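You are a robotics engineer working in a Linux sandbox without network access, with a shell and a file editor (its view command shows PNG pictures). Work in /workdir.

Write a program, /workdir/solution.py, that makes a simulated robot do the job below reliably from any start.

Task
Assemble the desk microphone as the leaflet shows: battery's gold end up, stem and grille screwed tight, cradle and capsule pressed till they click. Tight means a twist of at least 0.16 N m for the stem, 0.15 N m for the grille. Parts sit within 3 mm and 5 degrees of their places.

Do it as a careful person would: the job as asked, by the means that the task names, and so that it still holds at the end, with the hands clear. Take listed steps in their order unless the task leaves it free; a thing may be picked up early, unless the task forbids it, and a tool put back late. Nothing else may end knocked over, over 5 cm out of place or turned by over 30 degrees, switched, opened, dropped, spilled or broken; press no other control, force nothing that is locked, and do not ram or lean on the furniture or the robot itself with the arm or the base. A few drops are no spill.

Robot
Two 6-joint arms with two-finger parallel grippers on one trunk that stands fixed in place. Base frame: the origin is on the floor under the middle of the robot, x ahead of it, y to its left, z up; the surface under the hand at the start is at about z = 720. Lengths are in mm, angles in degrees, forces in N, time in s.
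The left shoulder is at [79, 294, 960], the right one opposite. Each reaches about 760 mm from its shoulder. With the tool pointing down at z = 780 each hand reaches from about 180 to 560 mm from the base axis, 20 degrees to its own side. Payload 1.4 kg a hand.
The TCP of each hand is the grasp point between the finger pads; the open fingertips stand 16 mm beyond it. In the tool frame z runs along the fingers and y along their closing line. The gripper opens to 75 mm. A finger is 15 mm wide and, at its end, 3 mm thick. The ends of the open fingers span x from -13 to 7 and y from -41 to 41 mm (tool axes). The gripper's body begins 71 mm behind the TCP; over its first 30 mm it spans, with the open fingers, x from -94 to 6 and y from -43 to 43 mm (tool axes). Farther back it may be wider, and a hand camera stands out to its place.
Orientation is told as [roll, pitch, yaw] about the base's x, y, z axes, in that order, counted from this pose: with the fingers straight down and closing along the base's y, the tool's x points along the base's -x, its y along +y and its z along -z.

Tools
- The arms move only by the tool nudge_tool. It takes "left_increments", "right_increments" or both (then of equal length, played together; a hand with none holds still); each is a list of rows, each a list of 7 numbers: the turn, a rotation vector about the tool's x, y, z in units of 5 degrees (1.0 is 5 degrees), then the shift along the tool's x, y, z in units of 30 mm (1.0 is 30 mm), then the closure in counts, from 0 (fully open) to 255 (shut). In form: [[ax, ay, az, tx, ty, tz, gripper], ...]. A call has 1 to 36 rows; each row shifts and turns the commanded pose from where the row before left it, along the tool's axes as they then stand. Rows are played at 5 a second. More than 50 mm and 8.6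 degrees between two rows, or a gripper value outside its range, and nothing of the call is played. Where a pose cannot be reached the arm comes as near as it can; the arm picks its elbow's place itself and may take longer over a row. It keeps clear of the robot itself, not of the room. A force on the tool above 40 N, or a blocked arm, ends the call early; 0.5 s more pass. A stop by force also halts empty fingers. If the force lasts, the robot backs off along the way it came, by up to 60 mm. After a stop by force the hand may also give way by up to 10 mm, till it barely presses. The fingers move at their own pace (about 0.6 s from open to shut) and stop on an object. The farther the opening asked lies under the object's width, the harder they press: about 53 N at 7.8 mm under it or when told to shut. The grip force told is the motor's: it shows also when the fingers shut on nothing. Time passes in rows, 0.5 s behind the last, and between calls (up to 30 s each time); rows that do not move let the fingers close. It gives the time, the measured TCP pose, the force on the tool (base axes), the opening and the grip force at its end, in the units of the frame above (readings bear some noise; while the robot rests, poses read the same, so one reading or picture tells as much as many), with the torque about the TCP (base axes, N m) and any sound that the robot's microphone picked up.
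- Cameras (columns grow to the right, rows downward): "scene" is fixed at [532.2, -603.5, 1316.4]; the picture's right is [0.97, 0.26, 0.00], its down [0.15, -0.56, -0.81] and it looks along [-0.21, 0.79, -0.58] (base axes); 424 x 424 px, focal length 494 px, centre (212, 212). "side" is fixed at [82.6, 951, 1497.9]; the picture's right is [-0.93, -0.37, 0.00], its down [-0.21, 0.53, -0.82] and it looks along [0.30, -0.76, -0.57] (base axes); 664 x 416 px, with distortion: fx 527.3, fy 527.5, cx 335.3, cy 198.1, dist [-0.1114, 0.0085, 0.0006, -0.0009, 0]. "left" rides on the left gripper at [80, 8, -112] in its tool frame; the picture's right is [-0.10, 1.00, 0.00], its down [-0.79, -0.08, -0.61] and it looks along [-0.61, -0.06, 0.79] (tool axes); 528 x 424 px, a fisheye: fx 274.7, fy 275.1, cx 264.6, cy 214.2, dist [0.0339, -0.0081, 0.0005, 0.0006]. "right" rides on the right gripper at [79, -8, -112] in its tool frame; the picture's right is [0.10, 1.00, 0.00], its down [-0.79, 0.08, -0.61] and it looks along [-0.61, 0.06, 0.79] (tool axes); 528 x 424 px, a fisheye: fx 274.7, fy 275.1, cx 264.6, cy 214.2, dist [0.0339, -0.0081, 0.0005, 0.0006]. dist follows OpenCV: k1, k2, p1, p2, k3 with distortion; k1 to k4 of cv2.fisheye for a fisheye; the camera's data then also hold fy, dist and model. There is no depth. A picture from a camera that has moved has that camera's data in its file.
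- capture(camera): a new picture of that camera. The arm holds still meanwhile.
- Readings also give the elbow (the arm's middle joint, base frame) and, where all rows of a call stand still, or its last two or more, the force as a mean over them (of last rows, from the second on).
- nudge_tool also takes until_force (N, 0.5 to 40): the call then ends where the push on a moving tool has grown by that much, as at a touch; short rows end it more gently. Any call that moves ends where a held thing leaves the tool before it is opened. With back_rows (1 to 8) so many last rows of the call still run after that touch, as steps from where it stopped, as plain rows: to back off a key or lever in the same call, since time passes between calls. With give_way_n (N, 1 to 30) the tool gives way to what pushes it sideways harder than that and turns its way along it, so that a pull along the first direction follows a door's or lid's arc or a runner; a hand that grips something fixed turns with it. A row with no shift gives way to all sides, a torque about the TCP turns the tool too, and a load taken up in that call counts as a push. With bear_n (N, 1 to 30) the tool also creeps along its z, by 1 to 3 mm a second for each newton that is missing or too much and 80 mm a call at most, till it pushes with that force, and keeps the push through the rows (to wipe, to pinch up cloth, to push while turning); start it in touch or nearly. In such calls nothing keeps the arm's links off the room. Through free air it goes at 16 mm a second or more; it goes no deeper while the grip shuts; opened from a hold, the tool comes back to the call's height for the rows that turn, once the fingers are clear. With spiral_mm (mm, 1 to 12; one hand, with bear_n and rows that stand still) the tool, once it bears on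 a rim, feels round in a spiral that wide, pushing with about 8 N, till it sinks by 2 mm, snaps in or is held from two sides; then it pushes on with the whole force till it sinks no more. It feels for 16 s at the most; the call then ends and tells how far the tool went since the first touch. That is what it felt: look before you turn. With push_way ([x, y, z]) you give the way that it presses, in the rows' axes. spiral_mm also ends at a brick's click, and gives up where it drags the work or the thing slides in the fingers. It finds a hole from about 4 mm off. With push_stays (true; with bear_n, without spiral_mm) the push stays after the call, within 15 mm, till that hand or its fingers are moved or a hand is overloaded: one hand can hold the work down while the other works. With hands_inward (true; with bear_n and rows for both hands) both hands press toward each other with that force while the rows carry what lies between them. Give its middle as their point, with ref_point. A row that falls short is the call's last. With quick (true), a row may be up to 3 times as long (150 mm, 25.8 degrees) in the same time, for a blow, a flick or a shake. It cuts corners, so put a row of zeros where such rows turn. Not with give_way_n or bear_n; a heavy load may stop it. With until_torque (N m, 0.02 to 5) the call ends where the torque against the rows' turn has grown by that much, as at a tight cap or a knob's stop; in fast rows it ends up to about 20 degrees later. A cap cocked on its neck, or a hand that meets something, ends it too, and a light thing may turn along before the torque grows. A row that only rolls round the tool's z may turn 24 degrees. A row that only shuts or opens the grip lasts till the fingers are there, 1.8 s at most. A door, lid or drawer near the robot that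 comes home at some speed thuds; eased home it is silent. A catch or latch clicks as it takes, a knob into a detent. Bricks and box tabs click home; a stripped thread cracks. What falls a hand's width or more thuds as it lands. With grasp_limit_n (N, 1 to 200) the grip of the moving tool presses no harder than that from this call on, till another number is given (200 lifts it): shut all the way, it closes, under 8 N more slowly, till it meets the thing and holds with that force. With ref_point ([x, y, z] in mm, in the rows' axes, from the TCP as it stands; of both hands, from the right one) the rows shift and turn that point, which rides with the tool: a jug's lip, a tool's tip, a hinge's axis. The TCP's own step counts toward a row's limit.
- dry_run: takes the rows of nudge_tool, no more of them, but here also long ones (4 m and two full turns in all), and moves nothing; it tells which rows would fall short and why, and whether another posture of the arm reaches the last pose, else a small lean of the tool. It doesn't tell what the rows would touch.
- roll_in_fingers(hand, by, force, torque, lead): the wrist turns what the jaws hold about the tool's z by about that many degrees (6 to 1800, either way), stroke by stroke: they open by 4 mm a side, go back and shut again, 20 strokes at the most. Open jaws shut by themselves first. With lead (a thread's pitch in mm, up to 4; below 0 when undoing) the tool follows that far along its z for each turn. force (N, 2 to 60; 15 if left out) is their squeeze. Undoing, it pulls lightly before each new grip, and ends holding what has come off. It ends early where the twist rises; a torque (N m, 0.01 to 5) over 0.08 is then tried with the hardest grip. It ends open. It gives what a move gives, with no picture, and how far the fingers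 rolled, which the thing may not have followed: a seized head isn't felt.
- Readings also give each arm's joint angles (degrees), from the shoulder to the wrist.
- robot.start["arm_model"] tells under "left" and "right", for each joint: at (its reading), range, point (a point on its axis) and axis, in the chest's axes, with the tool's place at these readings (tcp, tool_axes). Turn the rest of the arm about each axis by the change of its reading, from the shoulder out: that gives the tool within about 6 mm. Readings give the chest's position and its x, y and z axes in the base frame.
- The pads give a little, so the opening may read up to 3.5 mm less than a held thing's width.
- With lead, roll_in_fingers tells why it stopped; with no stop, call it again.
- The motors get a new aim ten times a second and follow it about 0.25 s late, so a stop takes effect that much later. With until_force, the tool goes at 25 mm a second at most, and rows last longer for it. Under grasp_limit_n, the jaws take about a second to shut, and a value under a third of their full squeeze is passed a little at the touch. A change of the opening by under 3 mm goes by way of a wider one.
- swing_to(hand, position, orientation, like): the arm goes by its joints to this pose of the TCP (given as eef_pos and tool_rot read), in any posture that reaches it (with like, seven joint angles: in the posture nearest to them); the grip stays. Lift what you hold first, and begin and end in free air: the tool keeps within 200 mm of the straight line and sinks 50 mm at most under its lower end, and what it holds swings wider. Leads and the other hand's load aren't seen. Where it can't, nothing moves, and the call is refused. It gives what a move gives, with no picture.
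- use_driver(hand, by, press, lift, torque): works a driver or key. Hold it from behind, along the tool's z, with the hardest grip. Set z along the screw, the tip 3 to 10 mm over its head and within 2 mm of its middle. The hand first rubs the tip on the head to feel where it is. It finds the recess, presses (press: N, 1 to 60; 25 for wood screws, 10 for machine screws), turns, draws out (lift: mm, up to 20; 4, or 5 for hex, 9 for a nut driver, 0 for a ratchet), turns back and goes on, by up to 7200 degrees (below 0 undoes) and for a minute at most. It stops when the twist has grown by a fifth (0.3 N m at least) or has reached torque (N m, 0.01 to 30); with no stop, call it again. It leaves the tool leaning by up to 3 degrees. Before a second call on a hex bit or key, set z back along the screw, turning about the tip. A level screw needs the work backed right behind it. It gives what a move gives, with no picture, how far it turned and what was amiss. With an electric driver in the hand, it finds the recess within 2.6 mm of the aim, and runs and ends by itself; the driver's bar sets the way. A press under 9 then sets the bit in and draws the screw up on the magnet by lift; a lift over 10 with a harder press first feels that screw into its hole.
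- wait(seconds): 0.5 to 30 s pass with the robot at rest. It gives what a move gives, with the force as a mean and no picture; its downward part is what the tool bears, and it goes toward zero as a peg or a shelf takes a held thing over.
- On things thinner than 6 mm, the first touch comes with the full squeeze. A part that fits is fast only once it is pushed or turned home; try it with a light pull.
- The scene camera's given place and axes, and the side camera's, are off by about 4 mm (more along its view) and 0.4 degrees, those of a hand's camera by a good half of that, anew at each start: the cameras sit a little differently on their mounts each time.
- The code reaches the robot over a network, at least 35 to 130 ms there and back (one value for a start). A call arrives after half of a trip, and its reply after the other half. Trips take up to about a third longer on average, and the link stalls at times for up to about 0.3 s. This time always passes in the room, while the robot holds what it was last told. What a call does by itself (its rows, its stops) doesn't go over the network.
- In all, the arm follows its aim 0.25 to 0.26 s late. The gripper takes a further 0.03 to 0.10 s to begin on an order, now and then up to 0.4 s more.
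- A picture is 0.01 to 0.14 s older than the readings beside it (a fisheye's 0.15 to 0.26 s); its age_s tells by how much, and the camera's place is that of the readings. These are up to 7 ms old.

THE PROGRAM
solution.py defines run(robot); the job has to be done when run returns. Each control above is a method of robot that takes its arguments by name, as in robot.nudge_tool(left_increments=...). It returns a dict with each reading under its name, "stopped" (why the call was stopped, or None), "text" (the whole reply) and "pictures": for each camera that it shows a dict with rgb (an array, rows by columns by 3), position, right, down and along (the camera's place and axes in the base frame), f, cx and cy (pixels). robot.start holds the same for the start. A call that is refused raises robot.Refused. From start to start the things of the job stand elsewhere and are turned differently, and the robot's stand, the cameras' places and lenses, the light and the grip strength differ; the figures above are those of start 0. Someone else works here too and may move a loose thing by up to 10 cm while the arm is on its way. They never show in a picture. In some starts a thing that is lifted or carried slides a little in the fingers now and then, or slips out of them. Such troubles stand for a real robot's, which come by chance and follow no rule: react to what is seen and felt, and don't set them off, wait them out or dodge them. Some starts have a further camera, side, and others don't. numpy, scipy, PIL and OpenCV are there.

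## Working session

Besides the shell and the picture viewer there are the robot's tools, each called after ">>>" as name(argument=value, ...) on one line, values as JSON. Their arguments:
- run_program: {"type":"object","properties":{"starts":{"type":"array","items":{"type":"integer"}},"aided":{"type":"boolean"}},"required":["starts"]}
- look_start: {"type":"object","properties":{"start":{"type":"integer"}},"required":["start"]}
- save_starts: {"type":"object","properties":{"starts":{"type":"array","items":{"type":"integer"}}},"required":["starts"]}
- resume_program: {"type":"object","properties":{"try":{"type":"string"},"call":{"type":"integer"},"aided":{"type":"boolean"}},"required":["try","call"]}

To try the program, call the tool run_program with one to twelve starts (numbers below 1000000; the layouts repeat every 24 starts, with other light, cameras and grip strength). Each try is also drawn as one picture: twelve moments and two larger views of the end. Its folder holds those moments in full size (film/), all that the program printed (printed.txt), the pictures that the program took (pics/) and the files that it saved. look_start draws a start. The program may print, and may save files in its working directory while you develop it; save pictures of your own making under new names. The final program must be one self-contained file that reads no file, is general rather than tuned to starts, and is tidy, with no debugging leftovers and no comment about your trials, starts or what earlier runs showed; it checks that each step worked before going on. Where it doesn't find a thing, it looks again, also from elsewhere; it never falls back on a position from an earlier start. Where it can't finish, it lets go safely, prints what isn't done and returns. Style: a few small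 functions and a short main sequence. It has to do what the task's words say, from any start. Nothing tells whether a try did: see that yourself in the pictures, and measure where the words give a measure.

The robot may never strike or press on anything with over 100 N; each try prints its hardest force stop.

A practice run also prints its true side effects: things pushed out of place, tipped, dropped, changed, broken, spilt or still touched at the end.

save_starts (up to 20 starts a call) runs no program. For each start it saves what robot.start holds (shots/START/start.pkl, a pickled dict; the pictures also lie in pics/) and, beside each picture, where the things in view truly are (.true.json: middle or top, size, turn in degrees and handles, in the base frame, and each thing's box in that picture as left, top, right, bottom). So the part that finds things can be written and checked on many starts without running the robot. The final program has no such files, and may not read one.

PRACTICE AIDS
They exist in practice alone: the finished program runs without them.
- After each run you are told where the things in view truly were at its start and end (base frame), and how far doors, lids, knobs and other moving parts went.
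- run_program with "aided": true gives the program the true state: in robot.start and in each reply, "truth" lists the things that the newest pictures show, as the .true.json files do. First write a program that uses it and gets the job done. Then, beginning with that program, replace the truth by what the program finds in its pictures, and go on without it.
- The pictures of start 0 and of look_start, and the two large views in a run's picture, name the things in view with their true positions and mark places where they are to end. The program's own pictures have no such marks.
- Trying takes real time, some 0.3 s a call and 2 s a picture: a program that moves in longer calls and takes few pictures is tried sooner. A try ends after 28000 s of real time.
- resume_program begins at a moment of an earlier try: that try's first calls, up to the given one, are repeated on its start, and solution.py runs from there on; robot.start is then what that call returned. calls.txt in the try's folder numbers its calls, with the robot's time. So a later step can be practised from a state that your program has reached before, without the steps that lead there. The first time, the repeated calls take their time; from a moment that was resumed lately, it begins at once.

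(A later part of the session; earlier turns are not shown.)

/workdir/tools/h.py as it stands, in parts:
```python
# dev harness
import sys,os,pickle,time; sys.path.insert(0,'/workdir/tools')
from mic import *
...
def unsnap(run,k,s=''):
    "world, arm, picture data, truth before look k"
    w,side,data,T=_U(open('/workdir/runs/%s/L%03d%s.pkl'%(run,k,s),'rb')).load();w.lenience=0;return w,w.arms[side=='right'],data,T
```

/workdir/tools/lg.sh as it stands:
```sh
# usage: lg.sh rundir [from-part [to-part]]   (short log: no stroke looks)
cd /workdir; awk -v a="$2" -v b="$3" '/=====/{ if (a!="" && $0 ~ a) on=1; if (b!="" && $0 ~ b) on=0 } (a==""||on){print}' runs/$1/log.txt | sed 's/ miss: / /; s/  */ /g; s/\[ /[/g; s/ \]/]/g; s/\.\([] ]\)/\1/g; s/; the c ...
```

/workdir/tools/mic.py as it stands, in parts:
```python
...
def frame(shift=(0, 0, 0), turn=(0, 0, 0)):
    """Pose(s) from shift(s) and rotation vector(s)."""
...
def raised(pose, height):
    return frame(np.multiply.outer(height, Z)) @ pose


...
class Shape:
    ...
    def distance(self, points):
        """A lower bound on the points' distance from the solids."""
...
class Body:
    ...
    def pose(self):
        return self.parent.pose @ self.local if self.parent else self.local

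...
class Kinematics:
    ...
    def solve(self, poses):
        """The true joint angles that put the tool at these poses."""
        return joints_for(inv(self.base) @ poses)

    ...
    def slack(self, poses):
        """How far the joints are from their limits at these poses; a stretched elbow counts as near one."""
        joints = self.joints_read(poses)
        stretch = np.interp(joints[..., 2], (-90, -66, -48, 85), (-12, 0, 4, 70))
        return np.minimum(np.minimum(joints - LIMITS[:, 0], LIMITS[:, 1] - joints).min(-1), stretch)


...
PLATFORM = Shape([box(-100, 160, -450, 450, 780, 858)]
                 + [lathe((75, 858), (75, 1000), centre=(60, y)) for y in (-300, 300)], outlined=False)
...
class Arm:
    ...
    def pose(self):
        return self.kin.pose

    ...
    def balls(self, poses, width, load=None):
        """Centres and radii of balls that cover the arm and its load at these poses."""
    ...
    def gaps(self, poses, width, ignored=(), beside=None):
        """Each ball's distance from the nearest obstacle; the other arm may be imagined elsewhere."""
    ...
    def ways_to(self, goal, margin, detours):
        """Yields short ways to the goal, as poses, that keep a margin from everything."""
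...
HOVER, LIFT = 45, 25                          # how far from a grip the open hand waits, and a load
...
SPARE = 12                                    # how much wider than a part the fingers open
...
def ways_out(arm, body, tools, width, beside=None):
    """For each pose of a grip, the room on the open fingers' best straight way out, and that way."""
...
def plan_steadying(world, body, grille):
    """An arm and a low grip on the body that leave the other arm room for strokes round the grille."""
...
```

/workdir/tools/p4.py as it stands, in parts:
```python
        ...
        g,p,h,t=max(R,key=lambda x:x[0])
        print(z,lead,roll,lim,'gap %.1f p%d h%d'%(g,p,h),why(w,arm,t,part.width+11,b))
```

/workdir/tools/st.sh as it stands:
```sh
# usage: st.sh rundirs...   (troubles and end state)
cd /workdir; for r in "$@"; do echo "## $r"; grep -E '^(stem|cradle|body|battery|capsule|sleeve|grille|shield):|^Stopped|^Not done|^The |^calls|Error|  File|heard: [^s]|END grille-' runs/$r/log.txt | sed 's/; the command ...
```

```bash
cd /workdir; sh tools/st.sh $(ls runs | grep ^060) 2>&1 | cut -c1-200
```

```text
## 060_start112
stem: the stem isn't where it was
shield: it doesn't go in
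shield: it has slid in the fingers
The microphone is assembled.
END grille-body 169 stem-foot 284
calls 928 looks 113 real 2098 cpu 138
ste [0.9 0.1] z18 t0;cra [0.9 0.1] z54 t0;bod [0.9 0.1] z71 t0;bat [0.9 0.1] z105 t0;cap [0.9 0.1] z136 t0;sle [0.9 0.1] z142 t0;gri [0.9 0.1] z133 t0;shi [0.1 -0.1] z4 t0;
## 060_start114
 [25] heard: thud / stopped in row 29 (left hand): the held thing left the tool
stem: stopped in row 29 (left hand): the held thing left the tool
stem: stopped in row 12 (right hand): the held thing left the tool
cradle: the cradle isn't where it was
The microphone is assembled.
END grille-body 164 stem-foot 3
calls 912 looks 121 real 2044 cpu 150
ste [-0.5 -0.2] z18 t0;cra [-0.5 -0.2] z54 t0;bod [-0.5 -0.2] z71 t0;bat [-0.5 -0.2] z105 t0;cap [-0.5 -0.2] z136 t0;sle [0.5 0.8] z142 t0;gri [-0.5 -0.2] z133 t0;shi [-0.5 0.8] z4 t0;
## 060_start116
 2 cradle: it has slid in the fingers
The microphone is assembled.
END grille-body 54 stem-foot 274
calls 836 looks 107 real 1812 cpu 124
ste [-0.8 0.6] z18 t0;cra [-0.8 0.6] z54 t0;bod [-0.8 0.6] z71 t0;bat [-0.8 0.6] z105 t0;cap [-0.8 0.6] z136 t0;sle [-0.8 0.6] z142 t0;gri [-0.8 0.6] z133 t0;shi [-0.5 0.7] z4 t0;
## 060_start117
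The microphone is assembled.
END grille-body 54 stem-foot 107
calls 803 looks 102 real 1856 cpu 120
ste [0.4 0.2] z18 t0;cra [0.4 0.2] z54 t0;bod [0.4 -0.8] z71 t0;bat [1.4 -0.8] z105 t0;cap [0.4 -0.8] z136 t0;sle [1.4 -0.8] z142 t0;gri [0.4 -0.8] z133 t0;shi [-0.5 -0.3] z4 t0;
## 060_start118
stem: it has slid in the fingers
body: the foot isn't where it was
 3 body: it doesn't go in
body: it needs another grip
 3 body: it doesn't go in
body: it needs another grip
 3 body: it doesn't go in
Stopped: the body can't be fitted
Not done: body, battery, capsule, sleeve, grille, shield
END grille-body 170 stem-foot 26
calls 1276 looks 104 real 2288 cpu 155
ste [0.5 -0.2] z18 t0;cra [0.5 -0.2] z54 t0;bod [-121.5 -182.2] z0 t0;bat [65.5 76.8] z0 t0;cap [-147.5 106.8] z0 t0;sle [-72.5 -242.2] z0 t0;gri [42.5 -131.2] z0 t0;shi [88.5 132.8] z4 t0;
## 060_start119
 2 cradle: it has slid in the fingers
 4 grille: the right arm has no clear way
The microphone is assembled.
END grille-body 223 stem-foot 134
calls 978 looks 123 real 2205 cpu 157
ste [0.4 -0.4] z18 t0;cra [0.4 -0.4] z54 t0;bod [-0.6 -0.4] z71 t0;bat [-0.6 -0.4] z105 t0;cap [-0.6 -0.4] z136 t0;sle [-0.6 0.6] z142 t0;gri [-0.6 -0.4] z133 t0;shi [-0.2 -0.3] z4 t0;
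```

```bash
cd /workdir && W=230 sh tools/lg.sh 060_start118 cradle | head -75
```

```text
210 ===== cradle t=0 foot [458 -141 0 -89 0]
210 plan 0.97 right p0 h-45 z33 w53
216 look32 r crad 0.66/0.59 true [364 73 0 61 0] est [367.9 74.5 0]
221 look33 r crad 0.65/0.59 true [364 73 0 61 0] est [367.9 74.4 0]
225 reached r p0 h-45 [-0.5 0 -0.7] [-0.1 -0.1 -0.1] push 1.9
226 held w52.4
229 look34 r slide 0.98/1.05 [-3 -0 6] crad 0.70/0.63 true [365 74 18 61 0] est [368.5 74.6 19.3]
233 look35 r slide 1.02/1.05 [-2 0 6] crad 0.71/0.65 true [-0.5 -1.2] z94 tilt1 yaw80 | est [-0.9 -1.2] z94.9 tilt0
234 view p40 h-75 d319 
241 look36 r slide 2.01/2.02 [-0 1 -1] side 0.69/0.56 crad 0.69/0.65 true [-0.5 -1.2] z94 tilt1 yaw80 | est [-0.4 -1.2] z94.5 tilt0
249 look37 r slide 2.06/2.07 [-0 0 -1] side 0.68/0.56 crad 0.71/0.61 true [-0.5 -2.2] z79 tilt1 yaw81 | est [-0.3 -1.7] z79.7 tilt0
257 look38 r slide 2.10/2.14 [-0 1 -0] side 0.72/0.59 crad 0.71/0.59 true [0.5 -1.2] z71 tilt1 yaw81 | est [0.7 -1.3] z71.3 tilt0
 [262] heard: snap
266 press p-0 h-25 66.2/1 63.5/-1 59.2/1 56.7/1 54.1/-0 53.8/2 53.8/4 53.5/3 53.2/6 off [-1.7 0.2] lag [-6.7 -2.4 -12.9]
266 press p-0 h-25 off [-1.7 0.2] lag [-6.7 -2.4 -12.9]
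273 look39 r side 0.75/0.64 crad 0.74/0.74 true [0.5 -0.2] z54 tilt0 yaw81 | est [0.1 -0.2] z54.7 tilt0
273 ===== body t=0 foot [458 -141 0 -89 0]
273 plan 0.97 right p0 h-20 z50 w42
280 look40 r body 0.72/0.66 true [356 -220 0 79 0] est [356 -221.2 0]
285 look41 r body 0.70/0.63 true [356 -220 0 79 0] est [356 -221.2 0]
290 reached r p-0 h-20 [0.2 0 0.5] [0.2 0.4 0.1] push 0.2
291 held w41.0
294 look42 r settle 0.5/0.1 slide 0.99/0.98 [-1 0 -0] body 0.73/0.66 true [354 -219 19 79 0] est [353.8 -221.3 18.9]
298 look43 r slide 1.00/1.02 [1 -0 -0] body 0.69/0.64 true [1.5 -2.2] z119 tilt0 yaw49 | est [1.3 -2.1] z119.9 tilt0
298 search foot known present 1.27 share 0.61 best 1.43 [456 -143.4] [458 -141 0 -89 0]
298 search holder known present 1.14 share 0.85 best 0.73 [353.4 -118.7] [500 -9 4 -90 0]
body: the foot isn't where it was
302 look44 r slide 1.00/1.00 [-0 0 1] body 0.68/0.63 miss:crad true [-23.5 -2.2] z120 tilt1 yaw79 | est [-1.2 -1.9] z121.5 tilt0
303 view p40 h-90 d282 
310 look45 r slide 1.98/2.00 [0 -0 -0] side 0.65/0.71 no-crad no-stem body 0.70/0.69 miss:crad true [-23.5 -2.2] z120 tilt1 yaw79 | est [-1.3 -1.5] z121.6 tilt1
318 look46 r slide 2.06/2.08 [0 0 -1] side 0.70/0.65 no-crad no-stem body 0.70/0.65 miss:crad true [-22.5 -0.2] z107 tilt0 yaw79 | est [-0.1 0.3] z107.6 tilt1
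324 look47 r slide 2.09/2.09 [-0 1 -0] side 0.70/0.68 no-crad no-stem body 0.71/0.66 miss:crad true [-22.5 -0.2] z101 tilt0 yaw79 | est [-0.2 0.3] z101.0 tilt1
330 press p0 h-20 97.4/-1 95.2/2 95.0/1 94.7/4 94.3/3 94.2/7 off [-0.6 -0.3] lag [-2.1 -1.5 -12.9]
339 press p1 h-20 96.7/-1 95.9/0 95.5/4 95.2/0 95.3/4 94.4/4 94.3/7 off [-0.2 0.4] lag [-1.6 1.4 -14.2]
347 press p1 h-20 105.8/-0 101.1/-2 96.6/-1 95.6/2 95.8/3 94.9/4 off [-0.5 -1] lag [-2.9 -2 -5]
355 press p1 h-20 101.7/-3 98.3/-2 96.0/-0 95.9/1 95.4/2 95.1/6 off [-1 -0.9] lag [-3.2 -0.7 -8.1]
364 press p1 h-20 97.5/0 95.9/0 95.4/2 95.2/2 95.1/4 94.5/3 94.8/6 off [-0.7 -0.4] lag [-1.9 -2.2 -12.7]
372 press p1 h-20 104.6/-0 101.5/-1 96.6/-1 95.4/1 95.4/2 95.0/6 off [-0.3 -0] lag [0.2 -0.1 -5.8]
382 press p1 h-20 103.6/-2 98.9/-2 96.5/-1 95.6/1 95.3/4 95.3/4 94.3/4 94.3/8 off [-0.6 -0.5] lag [-2.4 -4.2 -15.2]
body: it doesn't go in
391 look48 r slide 1.00/1.00 [0 -0 -0] body 0.68/0.60 miss:crad true [-24.5 1.8] z120 tilt1 yaw64 | est [-1.5 2.5] z120.6 tilt0
392 view p40 h-90 d319 
398 look49 r slide 1.99/2.01 [0 -1 -0] side 0.72/0.75 no-crad no-stem body 0.68/0.66 miss:crad true [-24.5 1.8] z120 tilt1 yaw64 | est [-1.8 2.4] z121.0 tilt1
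406 look50 r slide 2.01/2.02 [-0 0 0] side 0.73/0.72 no-crad no-stem body 0.66/0.67 miss:crad true [-22.5 -1.2] z108 tilt1 yaw64 | est [-0.4 -0.8] z108.6 tilt0
415 look51 r slide 1.98/1.99 [0 -0 -0] side 0.68/0.63 no-crad no-stem body 0.69/0.62 miss:crad true [-22.5 -0.2] z98 tilt1 yaw64 | est [0.2 -0.1] z99.2 tilt1
420 press p1 h-35 96.4/-1 95.7/2 95.3/2 95.0/4 94.7/6 off [-0.8 0.5] lag [-2.5 -0.2 -10.6]
428 press p0 h-35 102.2/-0 98.7/-2 96.1/1 95.7/2 95.5/2 95.1/5 off [-0.8 -0.4] lag [-1.6 -0.2 -6.6]
436 press p-0 h-35 103.6/-1 100.1/-1 96.2/-1 95.6/2 95.1/2 95.0/5 off [0.1 -0.2] lag [0.4 0.3 -6.7]
444 press p1 h-35 99.6/-0 97.0/-1 95.9/2 95.8/3 95.4/3 95.1/6 off [-1 -0.3] lag [-3.2 -1 -8.8]
452 press p0 h-35 100.0/-1 96.8/-1 96.2/2 95.7/0 95.4/3 95.1/4 off [-0.2 -0.4] lag [-0.5 -0.8 -7.6]
461 press p0 h-35 106.1/-2 102.8/-1 96.9/-2 96.4/2 95.7/2 95.4/3 95.3/5 off [-0.3 0.3] lag [-0.2 0.5 -7.5]
469 press p1 h-35 103.4/-1 99.3/-1 96.7/-0 96.5/2 96.0/1 95.6/5 off [-1.3 0.2] lag [-2.3 -0.4 -7]
body: it doesn't go in
477 look52 r slide 1.01/1.01 [-0 0 0] body 0.69/0.66 miss:crad true [-22.5 -1.2] z123 tilt0 yaw83 | est [-0.3 -0.8] z123.4 tilt0
478 view p40 h-90 d282 
484 look53 r slide 2.02/2.03 [0 -0 -0] side 0.69/0.74 no-crad no-stem body 0.70/0.68 miss:crad true [-22.5 -1.2] z123 tilt0 yaw83 | est [-0.4 -0.5] z123.3 tilt1
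492 look54 r slide 2.09/2.11 [-0 0 -0] side 0.68/0.64 no-crad no-stem body 0.71/0.62 miss:crad true [-23.5 -0.2] z109 tilt0 yaw84 | est [-1 0.3] z109.6 tilt0
499 look55 r slide 2.13/2.15 [-0 0 -0] side 0.76/0.68 no-crad no-stem body 0.72/0.59 miss:crad true [-22.5 -0.2] z101 tilt0 yaw84 | est [-0.2 0.6] z101.5 tilt0
503 press p1 h-15 96.1/0 95.4/2 94.7/0 94.6/4 off [0.1 -0.3] lag [0.6 -0.2 -5.1]
511 press p1 h-16 95.9/-3 96.1/0 95.7/2 95.3/3 95.0/2 94.7/6 off [-0.8 -0.1] lag [-1.4 -0.1 -8.8]
521 press p1 h-16 104.4/-1 100.2/-2 96.6/-1 95.6/2 95.3/0 95.4/4 94.5/3 94.7/8 off [-0.5 -0.3] lag [-2.2 -1.8 -13.4]
529 press p1 h-16 103.7/-0 97.3/-2 96.1/0 95.1/1 94.8/2 94.6/5 off [0.2 -1.2] lag [1.3 -1.3 -6.5]
537 press p2 h-15 96.9/-1 95.9/-1 95.7/2 95.2/1 94.9/2 94.8/6 off [-1.9 -0.3] lag [-3.7 -3 -8.5]
547 press p1 h-16 103.2/-2 101.2/-1 96.8/1 95.6/1 95.3/4 95.0/4 94.5/4 94.3/8 off [-0.6 -0.2] lag [-3.2 -1.2 -12.2]
556 press p0 h-16 102.6/-1 97.9/-1 95.8/-2 95.5/-0 95.3/3 95.0/4 94.6/4 off [0.8 -1.4] lag [1.7 -2.7 -10.2]
body: it doesn't go in
564 look56 r settle 0.9/0.1 slide 0.99/1.00 [-0 0 -1] body 0.71/0.72 miss:crad true [353 -283 31 108 1] est [353.9 -283.9 30.8]
564 search holder known present 1.15 share 0.83 best 1.19 [508.6 -9.4] [500 -9 4 -90 0]
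565 view p40 h-60 d282 
572 look57 r slide 1.00/1.00 [-1 1 -0] side - no-stem body 0.70/0.62 miss:crad true [353 -283 31 108 1] est [353.9 -283.7 30.6]
580 look58 r slide 0.99/0.99 [-0 0 0] side - body 0.70/0.69 miss:crad true [354 -282 14 109 0] est [354 -283.7 14.3]
587 look59 r slide 0.99/1.01 [-0 0 0] side - body 0.72/0.68 miss:crad true [352 -282 6 109 0] est [352.5 -283.6 5.5]
593 look60 r slide 0.97/0.98 [-0 0 -0] side - body 0.71/0.67 miss:crad true [354 -282 5 109 0] est [354 -283.5 5.4]
597 press p1 h10 1.1/-2 -0.2/0 -0.4/-0 -0.8/4 off [-1.5 -0.4] lag [-4.2 -3 -1.6]
597 press p1 h10 off [-1.5 -0.4] lag [-4.2 -3 -1.6]
```

```bash
cd /workdir && grep -n "no clear way" -B2 runs/060_start119/log.txt | cut -c1-120; cat > /tmp/t1.py <<'E'
import sys; sys.path.insert(0,'/workdir/tools')
from h import *
w,arm,data,truth=unsnap(sys.argv[1],int(sys.argv[2]))
body,grille=w.things['body'],w.things['grille']
m,a,grip,strokes=plan_steadying(w,body,grille);print(m,a.side,strokes[2:],(body.pose@grip.local)[:3,3],a.kin.solve(body.pose@grip.local))
way=ways_out(a,body,(body.pose@grip.local)[None],grip.width)[1][0];goal=frame(HOVER*way)@body.pose@grip.local
print('way',way,'goal',goal[:3,3],goal[:3,2])
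for x in w.arms: x.kin.pose=x.rest
a.width=grip.width+SPARE
def rep(p,tag):
    g=a.gaps(p[None],a.width)[0];c,r=a.balls(p[None],a.width);i=g.argmin()
    print(tag,'gap %.1f'%g[i],i,c[0,i],'platform %.1f'%(PLATFORM.distance(c[0])-10-r).min(),'slack %.1f'%a.kin.slack(p),a.kin.solve(p))
for h in (0,10,20,40,80,120,200): rep(raised(goal,h),'up %d'%h)
for margin,detours in ((25,25),(18,60),(8,120),(8,120),(8,120)):
    t=time.time();print(margin,len(list(itertools.islice(a.ways_to(goal,margin,detours),4))),'%.1f'%(time.time()-t))
E
k=$(grep -m1 "no clear way" -B1 runs/060_start119/log.txt | grep -o "look[0-9]*" | sed 's/look//'); tools/py /tmp/t1.py 060_start119 $k; tools/py /tmp/t1.py 058_start100 94
```

```text
184-752  look95 l gril 0.76/0.87 miss: true [0.4 0.6] z133 tilt0 yaw38 | est [0.1 0.2] z133.9 tilt0
185-758  look96 r settle 1.0/0.0 gril 0.77/0.82 miss: true [0.4 0.6] z133 tilt0 yaw38 | est [ 1.4 -0.4] z134.3 tilt1
186:grille: the right arm has no clear way
187:grille: the right arm has no clear way
188:grille: the right arm has no clear way
--
200-807  look102 l settle 0.4/0.0 gril 0.74/0.85 miss: true [ 0.4 -0.4] z133 tilt0 yaw80 | est [ 0.2 -0.1] z133.6 tilt0
201-811  look103 l settle 1.1/0.2 gril 0.70/0.84 miss: true [ 0.4 -0.4] z133 tilt0 yaw80 | est [ 0.1 -0.2] z132.9 tilt0
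202:grille: the right arm has no clear way
0.8316874225231891 right (0, np.int64(0), np.int64(-40)) [341.5   6.8 827.7] [ 69.4  40.2  13.7 -56.4 -71.  -87.2]
way [0. 0. 1.] goal [341.5   6.8 872.7] [ 0.9 -0.3 -0.3]
up 0 gap 3.9 38 [360.4  30.8 875.9] platform 16.9 slack 14.5 [ 69.3  34.4  11.4 -48.7 -71.  -86.8]
up 10 gap 3.8 38 [360.4  30.8 885.9] platform 16.9 slack 14.5 [ 69.2  33.3  10.6 -46.9 -71.  -86.8]
up 20 gap 3.8 38 [360.4  30.8 895.9] platform 16.9 slack 14.5 [ 69.2  32.2   9.8 -45.  -71.  -86.7]
up 40 gap 8.0 31 [362.1  29.8 905.8] platform 17.7 slack 14.5 [ 69.2  30.2   7.9 -41.3 -71.  -86.5]
up 80 gap 38.5 110 [203.9  47.3 906.7] platform 38.5 slack 14.5 [ 69.1  27.1   3.  -33.5 -71.  -86.2]
up 120 gap 71.9 110 [203.9  47.3 946.7] platform 71.9 slack 14.6 [ 69.   25.2  -3.5 -25.5 -71.  -85.9]
up 200 gap 147.3 110 [ 203.9   47.3 1026.7] platform 147.3 slack 8.8 [ 68.8  25.5 -22.1  -7.7 -71.  -85.3]
25 0 0.1
18 0 0.2
8 4 0.5
8 4 0.4
8 0 0.5
0.6254132109137652 right (0, np.int64(10), np.int64(-30)) [345.2 -17.8 827.7] [  64.2   30.9   38.  -107.2  -65.6  -49. ]
way [0. 0. 1.] goal [345.2 -17.8 872.7] [ 0.9 -0.2 -0.3]
up 0 gap 3.9 33 [349.5 -48.  876. ] platform 15.6 slack 21.6 [ 64.1  22.8  36.2 -97.4 -65.5 -48.8]
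up 10 gap 3.9 33 [349.5 -48.  886. ] platform 15.6 slack 21.6 [ 64.   21.2  35.6 -95.2 -65.5 -48.8]
up 20 gap 3.9 33 [349.5 -48.  896. ] platform 15.6 slack 21.6 [ 64.   19.6  34.9 -93.  -65.5 -48.7]
up 40 gap 8.4 26 [351.5 -48.  905.9] platform 16.5 slack 21.6 [ 64.   16.8  33.1 -88.5 -65.4 -48.6]
up 80 gap 37.7 110 [202.6  -1.8 906.7] platform 37.7 slack 21.7 [ 63.9  12.1  28.7 -79.5 -65.4 -48.4]
up 120 gap 71.4 110 [202.6  -1.8 946.7] platform 71.4 slack 21.8 [ 63.8   8.7  22.9 -70.5 -65.3 -48.2]
up 200 gap 147.0 110 [ 202.6   -1.8 1026.7] platform 147.0 slack 21.9 [ 63.5   6.1   7.4 -52.8 -65.2 -47.8]
25 0 0.2
18 0 0.4
8 0 0.7
8 4 0.7
8 4 0.8
```

```bash
cd /workdir && W=230 sh tools/lg.sh 060_start114 stem body | grep -v " stroke\|stem 0.*z[12]. tilt0" | head -60; W=230 sh tools/lg.sh 060_start112 shield | head -50
```

```text
 0 ===== stem t=0 foot [408 -40 0 -90 0]
 0 plan 0.35 left p54 h35 z32 w26
 7 look3 l stem 0.45/0.49 miss:shie true [413 81 0 20 0] est [419.4 85.3 0]
 7 search holder known present 1.02 share 0.81 best 0.91 [450.4 69.6] [450 91 4 -90 0]
 7 search cradle known present 1.05 share 0.91 best 0.99 [292.9 -23.9] [369 153 0 139 0]
 12 look4 l stem 0.50/0.62 miss:shie true [413 81 0 20 0] est [420.9 86.1 0]
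 19 reached l p54 h35 [0.6 -0.1 1.1] [-0.1 0 0.6] push -3.2
 20 held w24.8
 23 look5 l slide 0.53/0.65 [-1 1 6] stem 0.57/0.35 true [412 82 21 19 1] est [420.6 87.7 20.6]
 [25] heard: thud / stopped in row 29 (left hand): the held thing left the tool
stem: stopped in row 29 (left hand): the held thing left the tool
 31 look6 r - 
 31 MOVED stem [412 82 21 19 1] [289 31 -2 -53 90]
 35 look7 r - 
 41 look8 l - 
 47 look9 r - 
 51 look10 r settle 0.4/0.0 - 
 57 look11 l - 
 63 look12 r - 
 69 look13 l - 
 73 look14 l - 
 79 look15 r - 
 85 look16 l - miss:hand 
 91 look17 r - 
 91 plan 0.91 right p0 h45 z29 w26
 96 look18 r stem 0.28/0.19! true [289 31 -2 -53 90] est [284.3 30.1 0]
 96 search stem known present 0.91 share 1.00 best 0.93 [300 42.2] [289 31 -2 -53 90]
101 look19 r stem 0.35/0.22! true [289 31 -2 -53 90] est [284.4 30.1 0]
103 look20 r stem 0.35/0.26! true [289 31 -2 -53 90] est [284.4 30.1 0]
103 search stem known present 0.90 share 0.96 best 0.91 [295.5 38.6] [289 31 -2 -53 90]
109 reached r p-0 h45 [-0.1 0.1 1.4] [0.2 0.4 -0.1] push 0.6
110 held w25.4
113 look21 r slide 0.55/0.58 [-2 -2 -9] stem 0.25/0.23! true [287 28 16 -49 89] est [282.1 26.8 19.2]
 [115] stopped in row 12 (right hand): the held thing left the tool
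stem: stopped in row 12 (right hand): the held thing left the tool
119 look22 r - miss:hand 
119 MOVED stem [287 28 16 -49 89] [308 23 0 29 0]
119 search stem present 0.00 share 1.00 best 1.57 [313.4 29.5] [308 23 0 29 0]
119 plan 0.94 right p0 h60 z29 w26
124 look23 r stem 0.50/0.55 true [308 23 0 29 0] est [312.5 30.2 0]
129 look24 r settle 0.9/0.1 stem 0.57/0.60 true [308 23 0 29 0] est [312.5 30.2 0]
133 reached r p-0 h60 [0.6 0.1 -0.3] [0 0.1 0.2] push 0.5
134 held w24.8
137 look25 r slide 0.65/0.65 [0 -1 0] stem 0.60/0.67 true [306 21 20 29 1] est [310.8 28.1 19.8]
142 look26 r slide 1.16/1.17 [1 -2 -1] stem 0.75/0.86 miss:shie true [-0.5 3] z61 tilt0 yaw-85 | est [-1.8 3.3] z61.3 tilt1
142 search grille known present 1.04 share 0.93 best 0.90 [530.9 -25.6] [296 -241 0 -27 0]
143 view p40 h-0 d324 
 [144] left hand would fall short: row 22, 23, 24, 25 (row 22: the arm would meet the other arm; short by 10.0 mm and 1.0 degrees; another posture of the arm reaches the last pose)
 [145] left hand would fall short: row 26, 27, 28, 29 (row 26: the arm would meet the other arm; short by 14.0 mm and 1.0 degrees; another posture of the arm reaches the last pose)
151 look27 r slide 1.82/1.85 [-0 -0 0] side 0.65/0.52 stem 0.75/0.88 true [-0.5 2] z61 tilt0 yaw-85 | est [-1.7 3] z61.3 tilt1
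159 look28 r slide 1.62/1.67 [-0 0 -0] side 0.56/0.51 stem 0.63/0.70 true [0.5 -2] z44 tilt0 yaw-86 | est [-0.2 -1.6] z43.9 tilt0
167 look29 r slide 1.54/1.56 [-0 0 -0] side 0.59/0.53 stem 0.64/0.69 true [1.5 -1] z34 tilt0 yaw-86 | est [0.6 -0.4] z34.4 tilt1
173 press p-0 h-56 31.6/-2 26.9/-0 25.1/0 24.2/-0 23.7/4 23.0/4 off [0.4 1.4] lag [-1.6 -3.5 -9.3]
173 press p-0 h-56 off [0.4 1.4] lag [-1.6 -3.5 -9.3]
182 screw right p10 120..-50 angle 2600
197 reached r p10 h120 [-0.3 -0.3 -0.6] [-0.3 0.1 0.3] push 1.4
 [264] stopped in row 13 (right hand): the torque grew by the amount asked
 [272] stopped in row 10 (right hand): the torque grew by the amount asked
280 ===== cradle t=0 foot [410 -40 0 -89 0]
280 plan 0.86 left p22 h-25 z32 w53
729 ===== shield t=1095 foot [411 -198 0 59 0]
729 plan 0.63 right p57 h89 z154 w8
734 look96 r shie 0.64/0.54 true [500 91 4 -90 0] est [498.5 87 4.2]
739 look97 r settle 1.1/0.2 shie 0.70/0.63 true [500 91 4 -90 0] est [498.5 87 4.2]
743 reached r p57 h89 [0.4 0.3 -0.6] [-0.2 -0.1 -0] push -1.0
744 held w6.3
747 look98 r slide 0.86/0.84 [2 1 3] shie 0.72/0.51 miss:hand true [500 90 22 -91 0] est [498 82.2 22.9]
751 look99 r slide 1.00/1.02 [1 -5 -0] shie 0.85/0.80 true [-0.9 -0.1] z46 tilt0 yaw-121 | est [-2 -0] z46.0 tilt1
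752 view p40 h-75 d282 
758 look100 r slide 2.06/2.03 [1 -3 -3] side 0.65/0.54 no-gril shie 0.84/0.79 true [-0.9 -0.1] z46 tilt0 yaw-121 | est [-2 -0.1] z46.6 tilt1
766 look101 r slide 2.01/2.02 [-1 0 0] side 0.54/0.21! no-gril shie 0.84/0.84 miss:hand true [1.1 -1.1] z31 tilt1 yaw-121 | est [-0.2 -2] z31.8 tilt0
772 creep short [2.3 0.5 1.2] q [-3.6 12.9 32 -78.2 47.7 46.1] 29.6/1 25.3/0 22.8/1 22.1/0 23.5/1 22.3/-0 F [-0.9 1 -0.1]
776 look102 r slide 2.02/2.06 [-2 4 1] side 0.58/0.34 no-gril shie 0.83/0.72 true [0.1 -0.1] z21 tilt1 yaw-122 | est [-0.4 1.1] z21.9 tilt1
777 creep short [0.6 0.4 3] q [-4.1 12.8 32.9 -79.4 48.7 46.8] 20.5/-1 F [2.6 -0.2 -1.3]
781 look103 r slide 2.09/2.05 [-1 1 1] side 0.59/0.36 no-gril shie 0.82/0.77 miss:hand true [-0.9 0.9] z20 tilt1 yaw-121 | est [-0.7 2.8] z21.0 tilt1
783 creep short [0.3 0.4 3] q [-4.6 12.7 33.4 -79.9 48.9 47] 21.1/-1 20.5/-0 F [1.9 0.3 -0.2]
787 look104 r slide 2.04/2.08 [1 0 -0] side 0.58/0.43 no-gril shie 0.82/0.82 miss:hand,stem true [0.1 -2.1] z19 tilt0 yaw-121 | est [-0.8 -1.2] z19.7 tilt0
794 press p57 h59 19.3/0 18.3/0 17.9/3 17.8/1 17.7/5 16.8/5 17.0/6 off [-6.2 -0.6] lag [-34.5 -10.5 -24.1]
804 press p58 h59 24.6/0 21.6/1 18.4/0 18.2/3 17.8/2 17.9/3 17.3/5 17.1/2 off [-6.5 -2] lag [-26.6 -10.2 -21.5]
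814 press p59 h59 25.1/2 21.5/1 18.6/0 18.1/3 18.2/-0 18.0/5 17.2/3 17.7/6 off [-8.9 -3] lag [-22.2 -10.6 -19.9]
823 press p57 h59 26.2/-0 23.3/0 19.0/0 18.0/0 17.9/3 17.7/3 17.8/5 off [-4.7 0.3] lag [-16.4 -4.4 -14.4]
833 press p58 h59 26.7/1 23.0/1 19.9/0 17.8/2 17.3/1 17.1/4 16.7/4 16.6/4 off [-5.5 -1.3] lag [-21.1 -8.5 -18.4]
844 press p57 h59 26.4/-1 23.3/1 17.4/-0 17.7/3 16.8/0 16.2/5 15.0/2 14.5/6 13.2/6 off [-6.1 -2.1] lag [-30.2 -12.5 -20.9]
853 press p57 h58 23.9/-0 21.7/1 16.3/-0 14.5/1 13.8/2 13.5/3 13.2/5 off [-4 -1.3] lag [-13 -3.3 -11.5]
shield: it doesn't go in
859 look105 r slide 0.81/0.96 [-0 -5 20] shie 0.21/0.08! miss:hand true [-16.9 -18.1] z40 tilt15 yaw-122 | est [-4.9 -0.4] z40.7 tilt1
860 view p30 h-75 d282 
867 look106 r slide 1.46/1.70 [0 -5 13] TAKEN side 0.65/0.61 shie 0.74/0.43 true [-16.9 -18.1] z40 tilt15 yaw-122 | est [-16.2 -15.8] z47.5 tilt14
shield: it has slid in the fingers
874 look107 r settle 0.5/0.1 slide 0.82/0.83 [3 -7 0] shie 0.76/0.51 true [0.1 -3.1] z45 tilt2 yaw-122 | est [-0.1 -1.5] z45.7 tilt1
875 view p40 h-90 d282 
881 look108 r slide 1.81/1.85 [2 -5 -2] side 0.66/0.57 shie 0.66/0.49 true [0.1 -4.1] z44 tilt2 yaw-122 | est [-1.1 -3.7] z45.6 tilt1
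888 look109 r slide 1.83/1.87 [-1 4 1] side 0.60/0.43 shie 0.67/0.50 miss:hand true [1.1 -0.1] z32 tilt2 yaw-122 | est [0.7 -0.4] z32.4 tilt1
898 look110 r slide 1.90/1.96 [4 1 -1] side 0.60/0.38 shie 0.66/0.36 miss:crad,gril true [1.1 0.9] z22 tilt1 yaw-122 | est [1.3 2.7] z22.2 tilt1
904 look111 r slide 1.95/1.97 [1 -5 -2] side 0.63/0.40 shie 0.66/0.46 miss:crad,gril true [0.1 -2.1] z22 tilt0 yaw-122 | est [1.1 -1.1] z22.0 tilt1
911 look112 r slide 1.91/1.93 [-0 -0 -1] side 0.63/0.39 shie 0.67/0.43 miss:crad,gril true [1.1 -1.1] z23 tilt1 yaw-122 | est [2 0.3] z23.1 tilt0
917 press p72 h58 20.0/1 16.7/1 11.9/0 8.1/1 5.3/1 5.2/5 off [0.5 -1.1] lag [-2.8 -1.3 -3.3]
917 press p72 h58 off [0.5 -1.1] lag [-2.8 -1.3 -3.3]
923 look113 r side 0.68/0.41 shie 0.79/0.65 miss:crad true [0.1 -0.1] z4 tilt0 yaw-122 | est [0.7 -0.7] z3.8 tilt0
The microphone is assembled.
END stem true [0.9 0.1] z18 tilt0 yaw-17 | est [-0 0.3] z18.1 tilt0
END cradle true [0.9 0.1] z54 tilt0 yaw-104 | est [-0.1 0.1] z54.5 tilt0
END body true [0.9 0.1] z71 tilt0 yaw-41 | est [0.6 0.6] z69.9 tilt1
END battery true [0.9 0.1] z105 tilt0 yaw-63 | est [0.7 0.9] z104.0 tilt1
END capsule true [0.9 0.1] z136 tilt0 yaw-87 | est [0.8 1.2] z135.4 tilt1
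END sleeve true [0.9 0.1] z142 tilt0 yaw-168 | est [0.9 1.1] z140.4 tilt1
END grille true [0.9 0.1] z133 tilt0 yaw128 | est [0.3 0.5] z133.3 tilt0
END shield true [0.1 -0.1] z4 tilt0 yaw-122 | est [0.7 -0.7] z3.8 tilt0
END grille-body 169 stem-foot 284
calls 928 looks 113 real 2098 cpu 138
```

```bash
cd /workdir; ls; wc -l src/*.py; cat src/f_world.py
```

```text
final_v1.py
pics
runs
shots
solution.py
src
src_old
src_old10
src_old11
src_old2
src_old3
src_old4
src_old5
src_old6
src_old7
src_old8
src_old9
start0
state_a.pkl
state_b.pkl
state_c.pkl
state_d.pkl
state_e.pkl
state_f.pkl
state_g.pkl
state_h.pkl
state_i.pkl
state_j.pkl
state_k.pkl
state_l.pkl
state_m.pkl
state_n.pkl
state_o.pkl
state_p.pkl
state_q.pkl
tools
view
  206 src/a_geom.py
  268 src/b_vision.py
  120 src/c_arm.py
  224 src/d_move.py
  143 src/e_find.py
  178 src/f_world.py
  124 src/g_plan.py
  345 src/h_job.py
 1608 total


# ---------------------------------------------------------------------------------- world

WALL = 250                                    # how far behind the shield's holder the bench ends
CELL = 8
CELLS = table_grid(CELL)


class World:
    """All that is known: the arms, the things, and where the table is bare."""

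    def __init__(self, robot):
        self.robot, self.estimate = robot, Filter()
        self.clicks = self.failures = self.lenience = 0
        self.things = {name: Body(name, SHAPES[name], self.estimate) for name in (*PATCHES, "shield")}
        self.things["next leaflet"] = Body("leaflet", SHAPES["leaflet"], self.estimate)
        self.arms = [Arm(side, self) for side in ("left", "right")]
        self.bare, self.from_clutter = np.zeros(CELLS.shape[:2]), np.full(CELLS.shape[:2], 100.0)
        self.take(robot.start)

    @property
    def known(self):
        return [body for body in self.things.values() if body.known]

    @property
    def in_sight(self):
        return self.arms[0].hand + self.arms[1].hand + self.known

    def whim(self, count=None):
        """Random factors on the merits of plans, so that a plan that has failed isn't made again."""
        return RANDOM.uniform(1 - 0.12 * min(self.failures, 4), 1, count)

    def listen(self, reply):
        """Counts the catches that have clicked in and not come out again."""
        sounds = " ".join(line for line in reply["text"].splitlines() if line.startswith("heard"))
        self.clicks = max(self.clicks + ("snap" in sounds) - ("pop" in sounds), 0)
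        return reply

    def take(self, reply):
        self.listen(reply)
        for arm in self.arms:
            arm.take(reply)

    def clearance(self, points, ignored=()):
        """The points' distance from the table, a wall behind it, the robot's platform and the things."""
        gaps = np.minimum(points[..., 2] - TABLE_Z, PLATFORM.distance(points) - 10)
        if self.things["holder"].known:
            gaps = np.minimum(gaps, WALL - carry(inv(self.things["holder"].pose), points)[..., 1])
        for body in self.known:
            if body not in ignored:
                gaps = np.minimum(gaps, body.shape.distance(carry(inv(body.pose), points)))
        return gaps

    def capture(self, arm):
        """A picture from the arm's camera, once the arm has come to rest."""
        self.take(self.robot.wait(seconds=0.5 if arm.kin.joints[2] > STRAIGHT + 45 else 2))
        return self.listen(self.robot.capture(camera=arm.side))["pictures"][arm.side]

    def look(self, *arms, data=None):
        """Corrects the estimate by a picture from each of these arms; paper is too soft for that.
        Returns the first picture and the sightings in it."""
        views, held = [(arm.camera, Picture(data or self.capture(arm))) for arm in arms], arms[0].held
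        rigid = [body for body in self.known if body.name != "leaflet" and body is not held]
        for body in self.known:
            body.seen = False
        sightings = [absorb(self.estimate, *view, arm.hand[:2] + rigid, self.in_sight) for arm, view in zip(arms, views)]
        if held:
            near = [body for body in rigid if norm((body.pose - held.pose)[:2, 3]) < 120]
            trusted = views[:1 + any(body in near and sighting.seen for body, sighting in sightings[-1].items())]
            follow_slide(arms[0], trusted)
            for view, found in zip(trusted, sightings):
                found.update(absorb(self.estimate, *view, [held], self.in_sight))
        self.log_views(views, sightings)
        return views[0][1], sightings[0]

    def survey(self, arm, data=None):
        """Looks, and searches the picture for all that is unknown or not where it was."""
        picture, sightings = self.look(arm, data=data)
        seen = [body.seen > 0 for body in sightings if body.root.parent is None]
        if len(seen) > 2 and np.mean(seen) < 0.35:
            arm.kin.doubt(6)
            picture, sightings = self.look(arm)
        holder, shield = self.things["holder"], self.things["shield"]
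        for key, body in self.things.items():
            if body.name == "leaflet":
                self.search_leaflet(body, -550 * (key != "leaflet"), arm, picture)
            elif body.parent is None and body.name in PATCHES and (body is not holder or shield.parent in (None, holder)):
                self.search(body, arm, picture)
        if holder.known and (not shield.known or shield.parent is holder and shield in sightings and not shield.seen):
            shield.put(holder, frame(4 * Z), (0.5, 0.5, 0.3, 4, 4, 3))
            absorb(self.estimate, arm.camera, picture, [shield], self.in_sight)
        self.map_table(arm, picture)

    def search(self, body, arm, picture):
        others = arm.hand + arm.other.hand + [other for other in self.known if other.root is not body]
        riders = [other for other in self.known if other.parent and other.root.name == body.name == "foot"]
        view, needed = (arm.camera, picture, others + riders), NEEDED[body.name]
        present, share = rating(body, body.pose, *view) if body.known else (0, 1)
        if present > needed - 0.15:
            return
        best, pose = best_fit(body, poses_in_view(body, arm.camera, picture, others), *view)
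        self.log(body, present, best, pose, share)
        if best > needed + (0.1 * (share < 0.5) if body.known else -self.lenience):
            body.put(None, pose, body.freedom * (50, 50, 0, 0, 0, 20))
            absorb(self.estimate, arm.camera, picture, [body], [body, *others, *riders], LEEWAY)
        elif share > 0.7 and present < needed - 0.45:
            body.known = body.seen > 0.5

    def search_leaflet(self, body, aside, arm, picture):
        """The leaflets stand side by side behind the holder."""
        holder = self.things["holder"]
        if holder.known:
            view = arm.camera, picture, arm.hand + [other for other in self.known if other is not body]
            places = np.mgrid[aside:aside + 260:10, 110:210:6, -12:13:3].reshape(3, -1).T
            best, pose = best_fit(body, holder.pose @ frame(places * (1, 1, 0), places * Z), *view)
            present = rating(body, body.pose, *view)[0] if body.known else 0
            self.log(body, present, best, pose, 1)
            if best > max(NEEDED["leaflet"], present + 0.1, min(body.rated, 1.45)):
                body.put(holder, inv(holder.pose) @ pose, np.zeros(6))
                body.rated = best

    def log(self, *a):
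        pass

    log_slide = log_views = log

    def map_table(self, arm, picture):
        """Notes where the picture shows bare table (up to 1) and where something else (down to -1)."""
        points = carry(inv(arm.camera.pose), CELLS)
        pixels = picture.project(points)
        seen = picture.shows(pixels) & (norm(points) < 1.6 * (arm.camera.pose[2, 3] - TABLE_Z))
        seen[seen] = ~hidden(CELLS[seen], arm.camera.pose, arm.hand + self.known)
        green = np.maximum(picture.materials["table"], picture.materials["mirror"])[picture.index(pixels)] > 0.15
        self.bare[seen] = (self.bare + np.where(green, 1, -0.6))[seen].clip(-1, 1)
        self.bare[self.clearance(CELLS + 25 * Z) < 14] = 0
        self.from_clutter = CELL * distance_transform_edt(cv2.blur(self.bare, (2, 2)) > -0.5)

    def clutter_gaps(self, points):
        """The points' distance from what lies on the table unknown, taken as 30 mm high."""
        cells = np.rint((points - CELLS[0, 0])[..., :2] / CELL).clip(0, np.array(self.bare.shape) - 1).astype(int)
        return np.hypot(self.from_clutter[cells[..., 0], cells[..., 1]], (points[..., 2] - TABLE_Z - 30).clip(0))

    def bare_spots(self, count):
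        """Some roomy places on the table, where both arms reach well."""
        free = CELL * distance_transform_edt(self.bare > 0)
        free = np.minimum(free, self.clearance(CELLS + 70 * Z))
        merits = (free.clip(0, 70) - 0.1 * norm(CELLS - (400, 0, TABLE_Z)) + RANDOM.uniform(0, 10, free.shape))[free > 35]
        return CELLS[free > 35][np.argsort(-merits)[:count * 5:5]]

    def outlook(self, point):
        """An arm and a pose from which its camera has a good view of a place on the table."""
        options = []
        for arm in self.arms:
            turns, pitches = np.mgrid[-60:61:15, -10:51:10].reshape(2, -1)
            radial = np.degrees(np.arctan2(*(point - arm.kin.mount)[1::-1]))
            poses = stance(point, radial / 2 + turns, pitches) @ frame(np.outer(-215 - abs(pitches), Z))
            room = arm.room(poses, arm.width, beside=(arm.other.rest, 75)).clip(0, 0.6)
            merits = room - abs(pitches - 15) / 150 - abs(turns) / 300 + RANDOM.uniform(0, 0.2, len(room))
            options += [(merit, arm, pose) for merit, pose in zip(merits[room > 0.3], poses[room > 0.3])]
        return max(options, key=lambda option: option[0], default=(0, None, None))[1:]

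    def side_view(self, arm, point, lowest):
        """A pose from which the other arm sees this one's load and a point under it, across this
        one's line of sight and out of its way down; else its pose of rest."""
        headings, pitches, distances = np.mgrid[-150:151:15, 0:51:10, 110:271:40].reshape(3, -1)
        poses = stance(point, headings, pitches) @ frame(30 * X - np.outer(distances, Z))
        room = np.minimum(*(arm.other.room(poses, 75, beside=(pose, arm.width + 12)) for pose in (arm.pose, lowest)))
        eyes = (poses @ arm.other.camera.local)[:, :3, 3]
        others = arm.hand + [body for body in self.known if body.shape.distance(carry(inv(body.pose), point[None])) > 0]
        others.remove(arm.held)
        targets = np.vstack([middle + ring(10, 0, count=4) for middle in (point, arm.held.pose[:3, 3])])
        shown = np.mean([~hidden(eyes, frame(target), others) for target in targets], axis=0)
        sight, sights = arm.camera.pose[:3, 3] - point, eyes - point
        across = norm(np.cross(sights, sight)) / norm(sight) / norm(sights)
        fit = (room > 0.5) & (sights[:, 2] > 0.42 * norm(sights))
        merits = fit * room.clip(0, 0.8) * shown ** 2 * across / norm(sights) * self.whim(len(room))
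        return poses[merits.argmax()] if merits.max() > 0 else arm.other.rest
```

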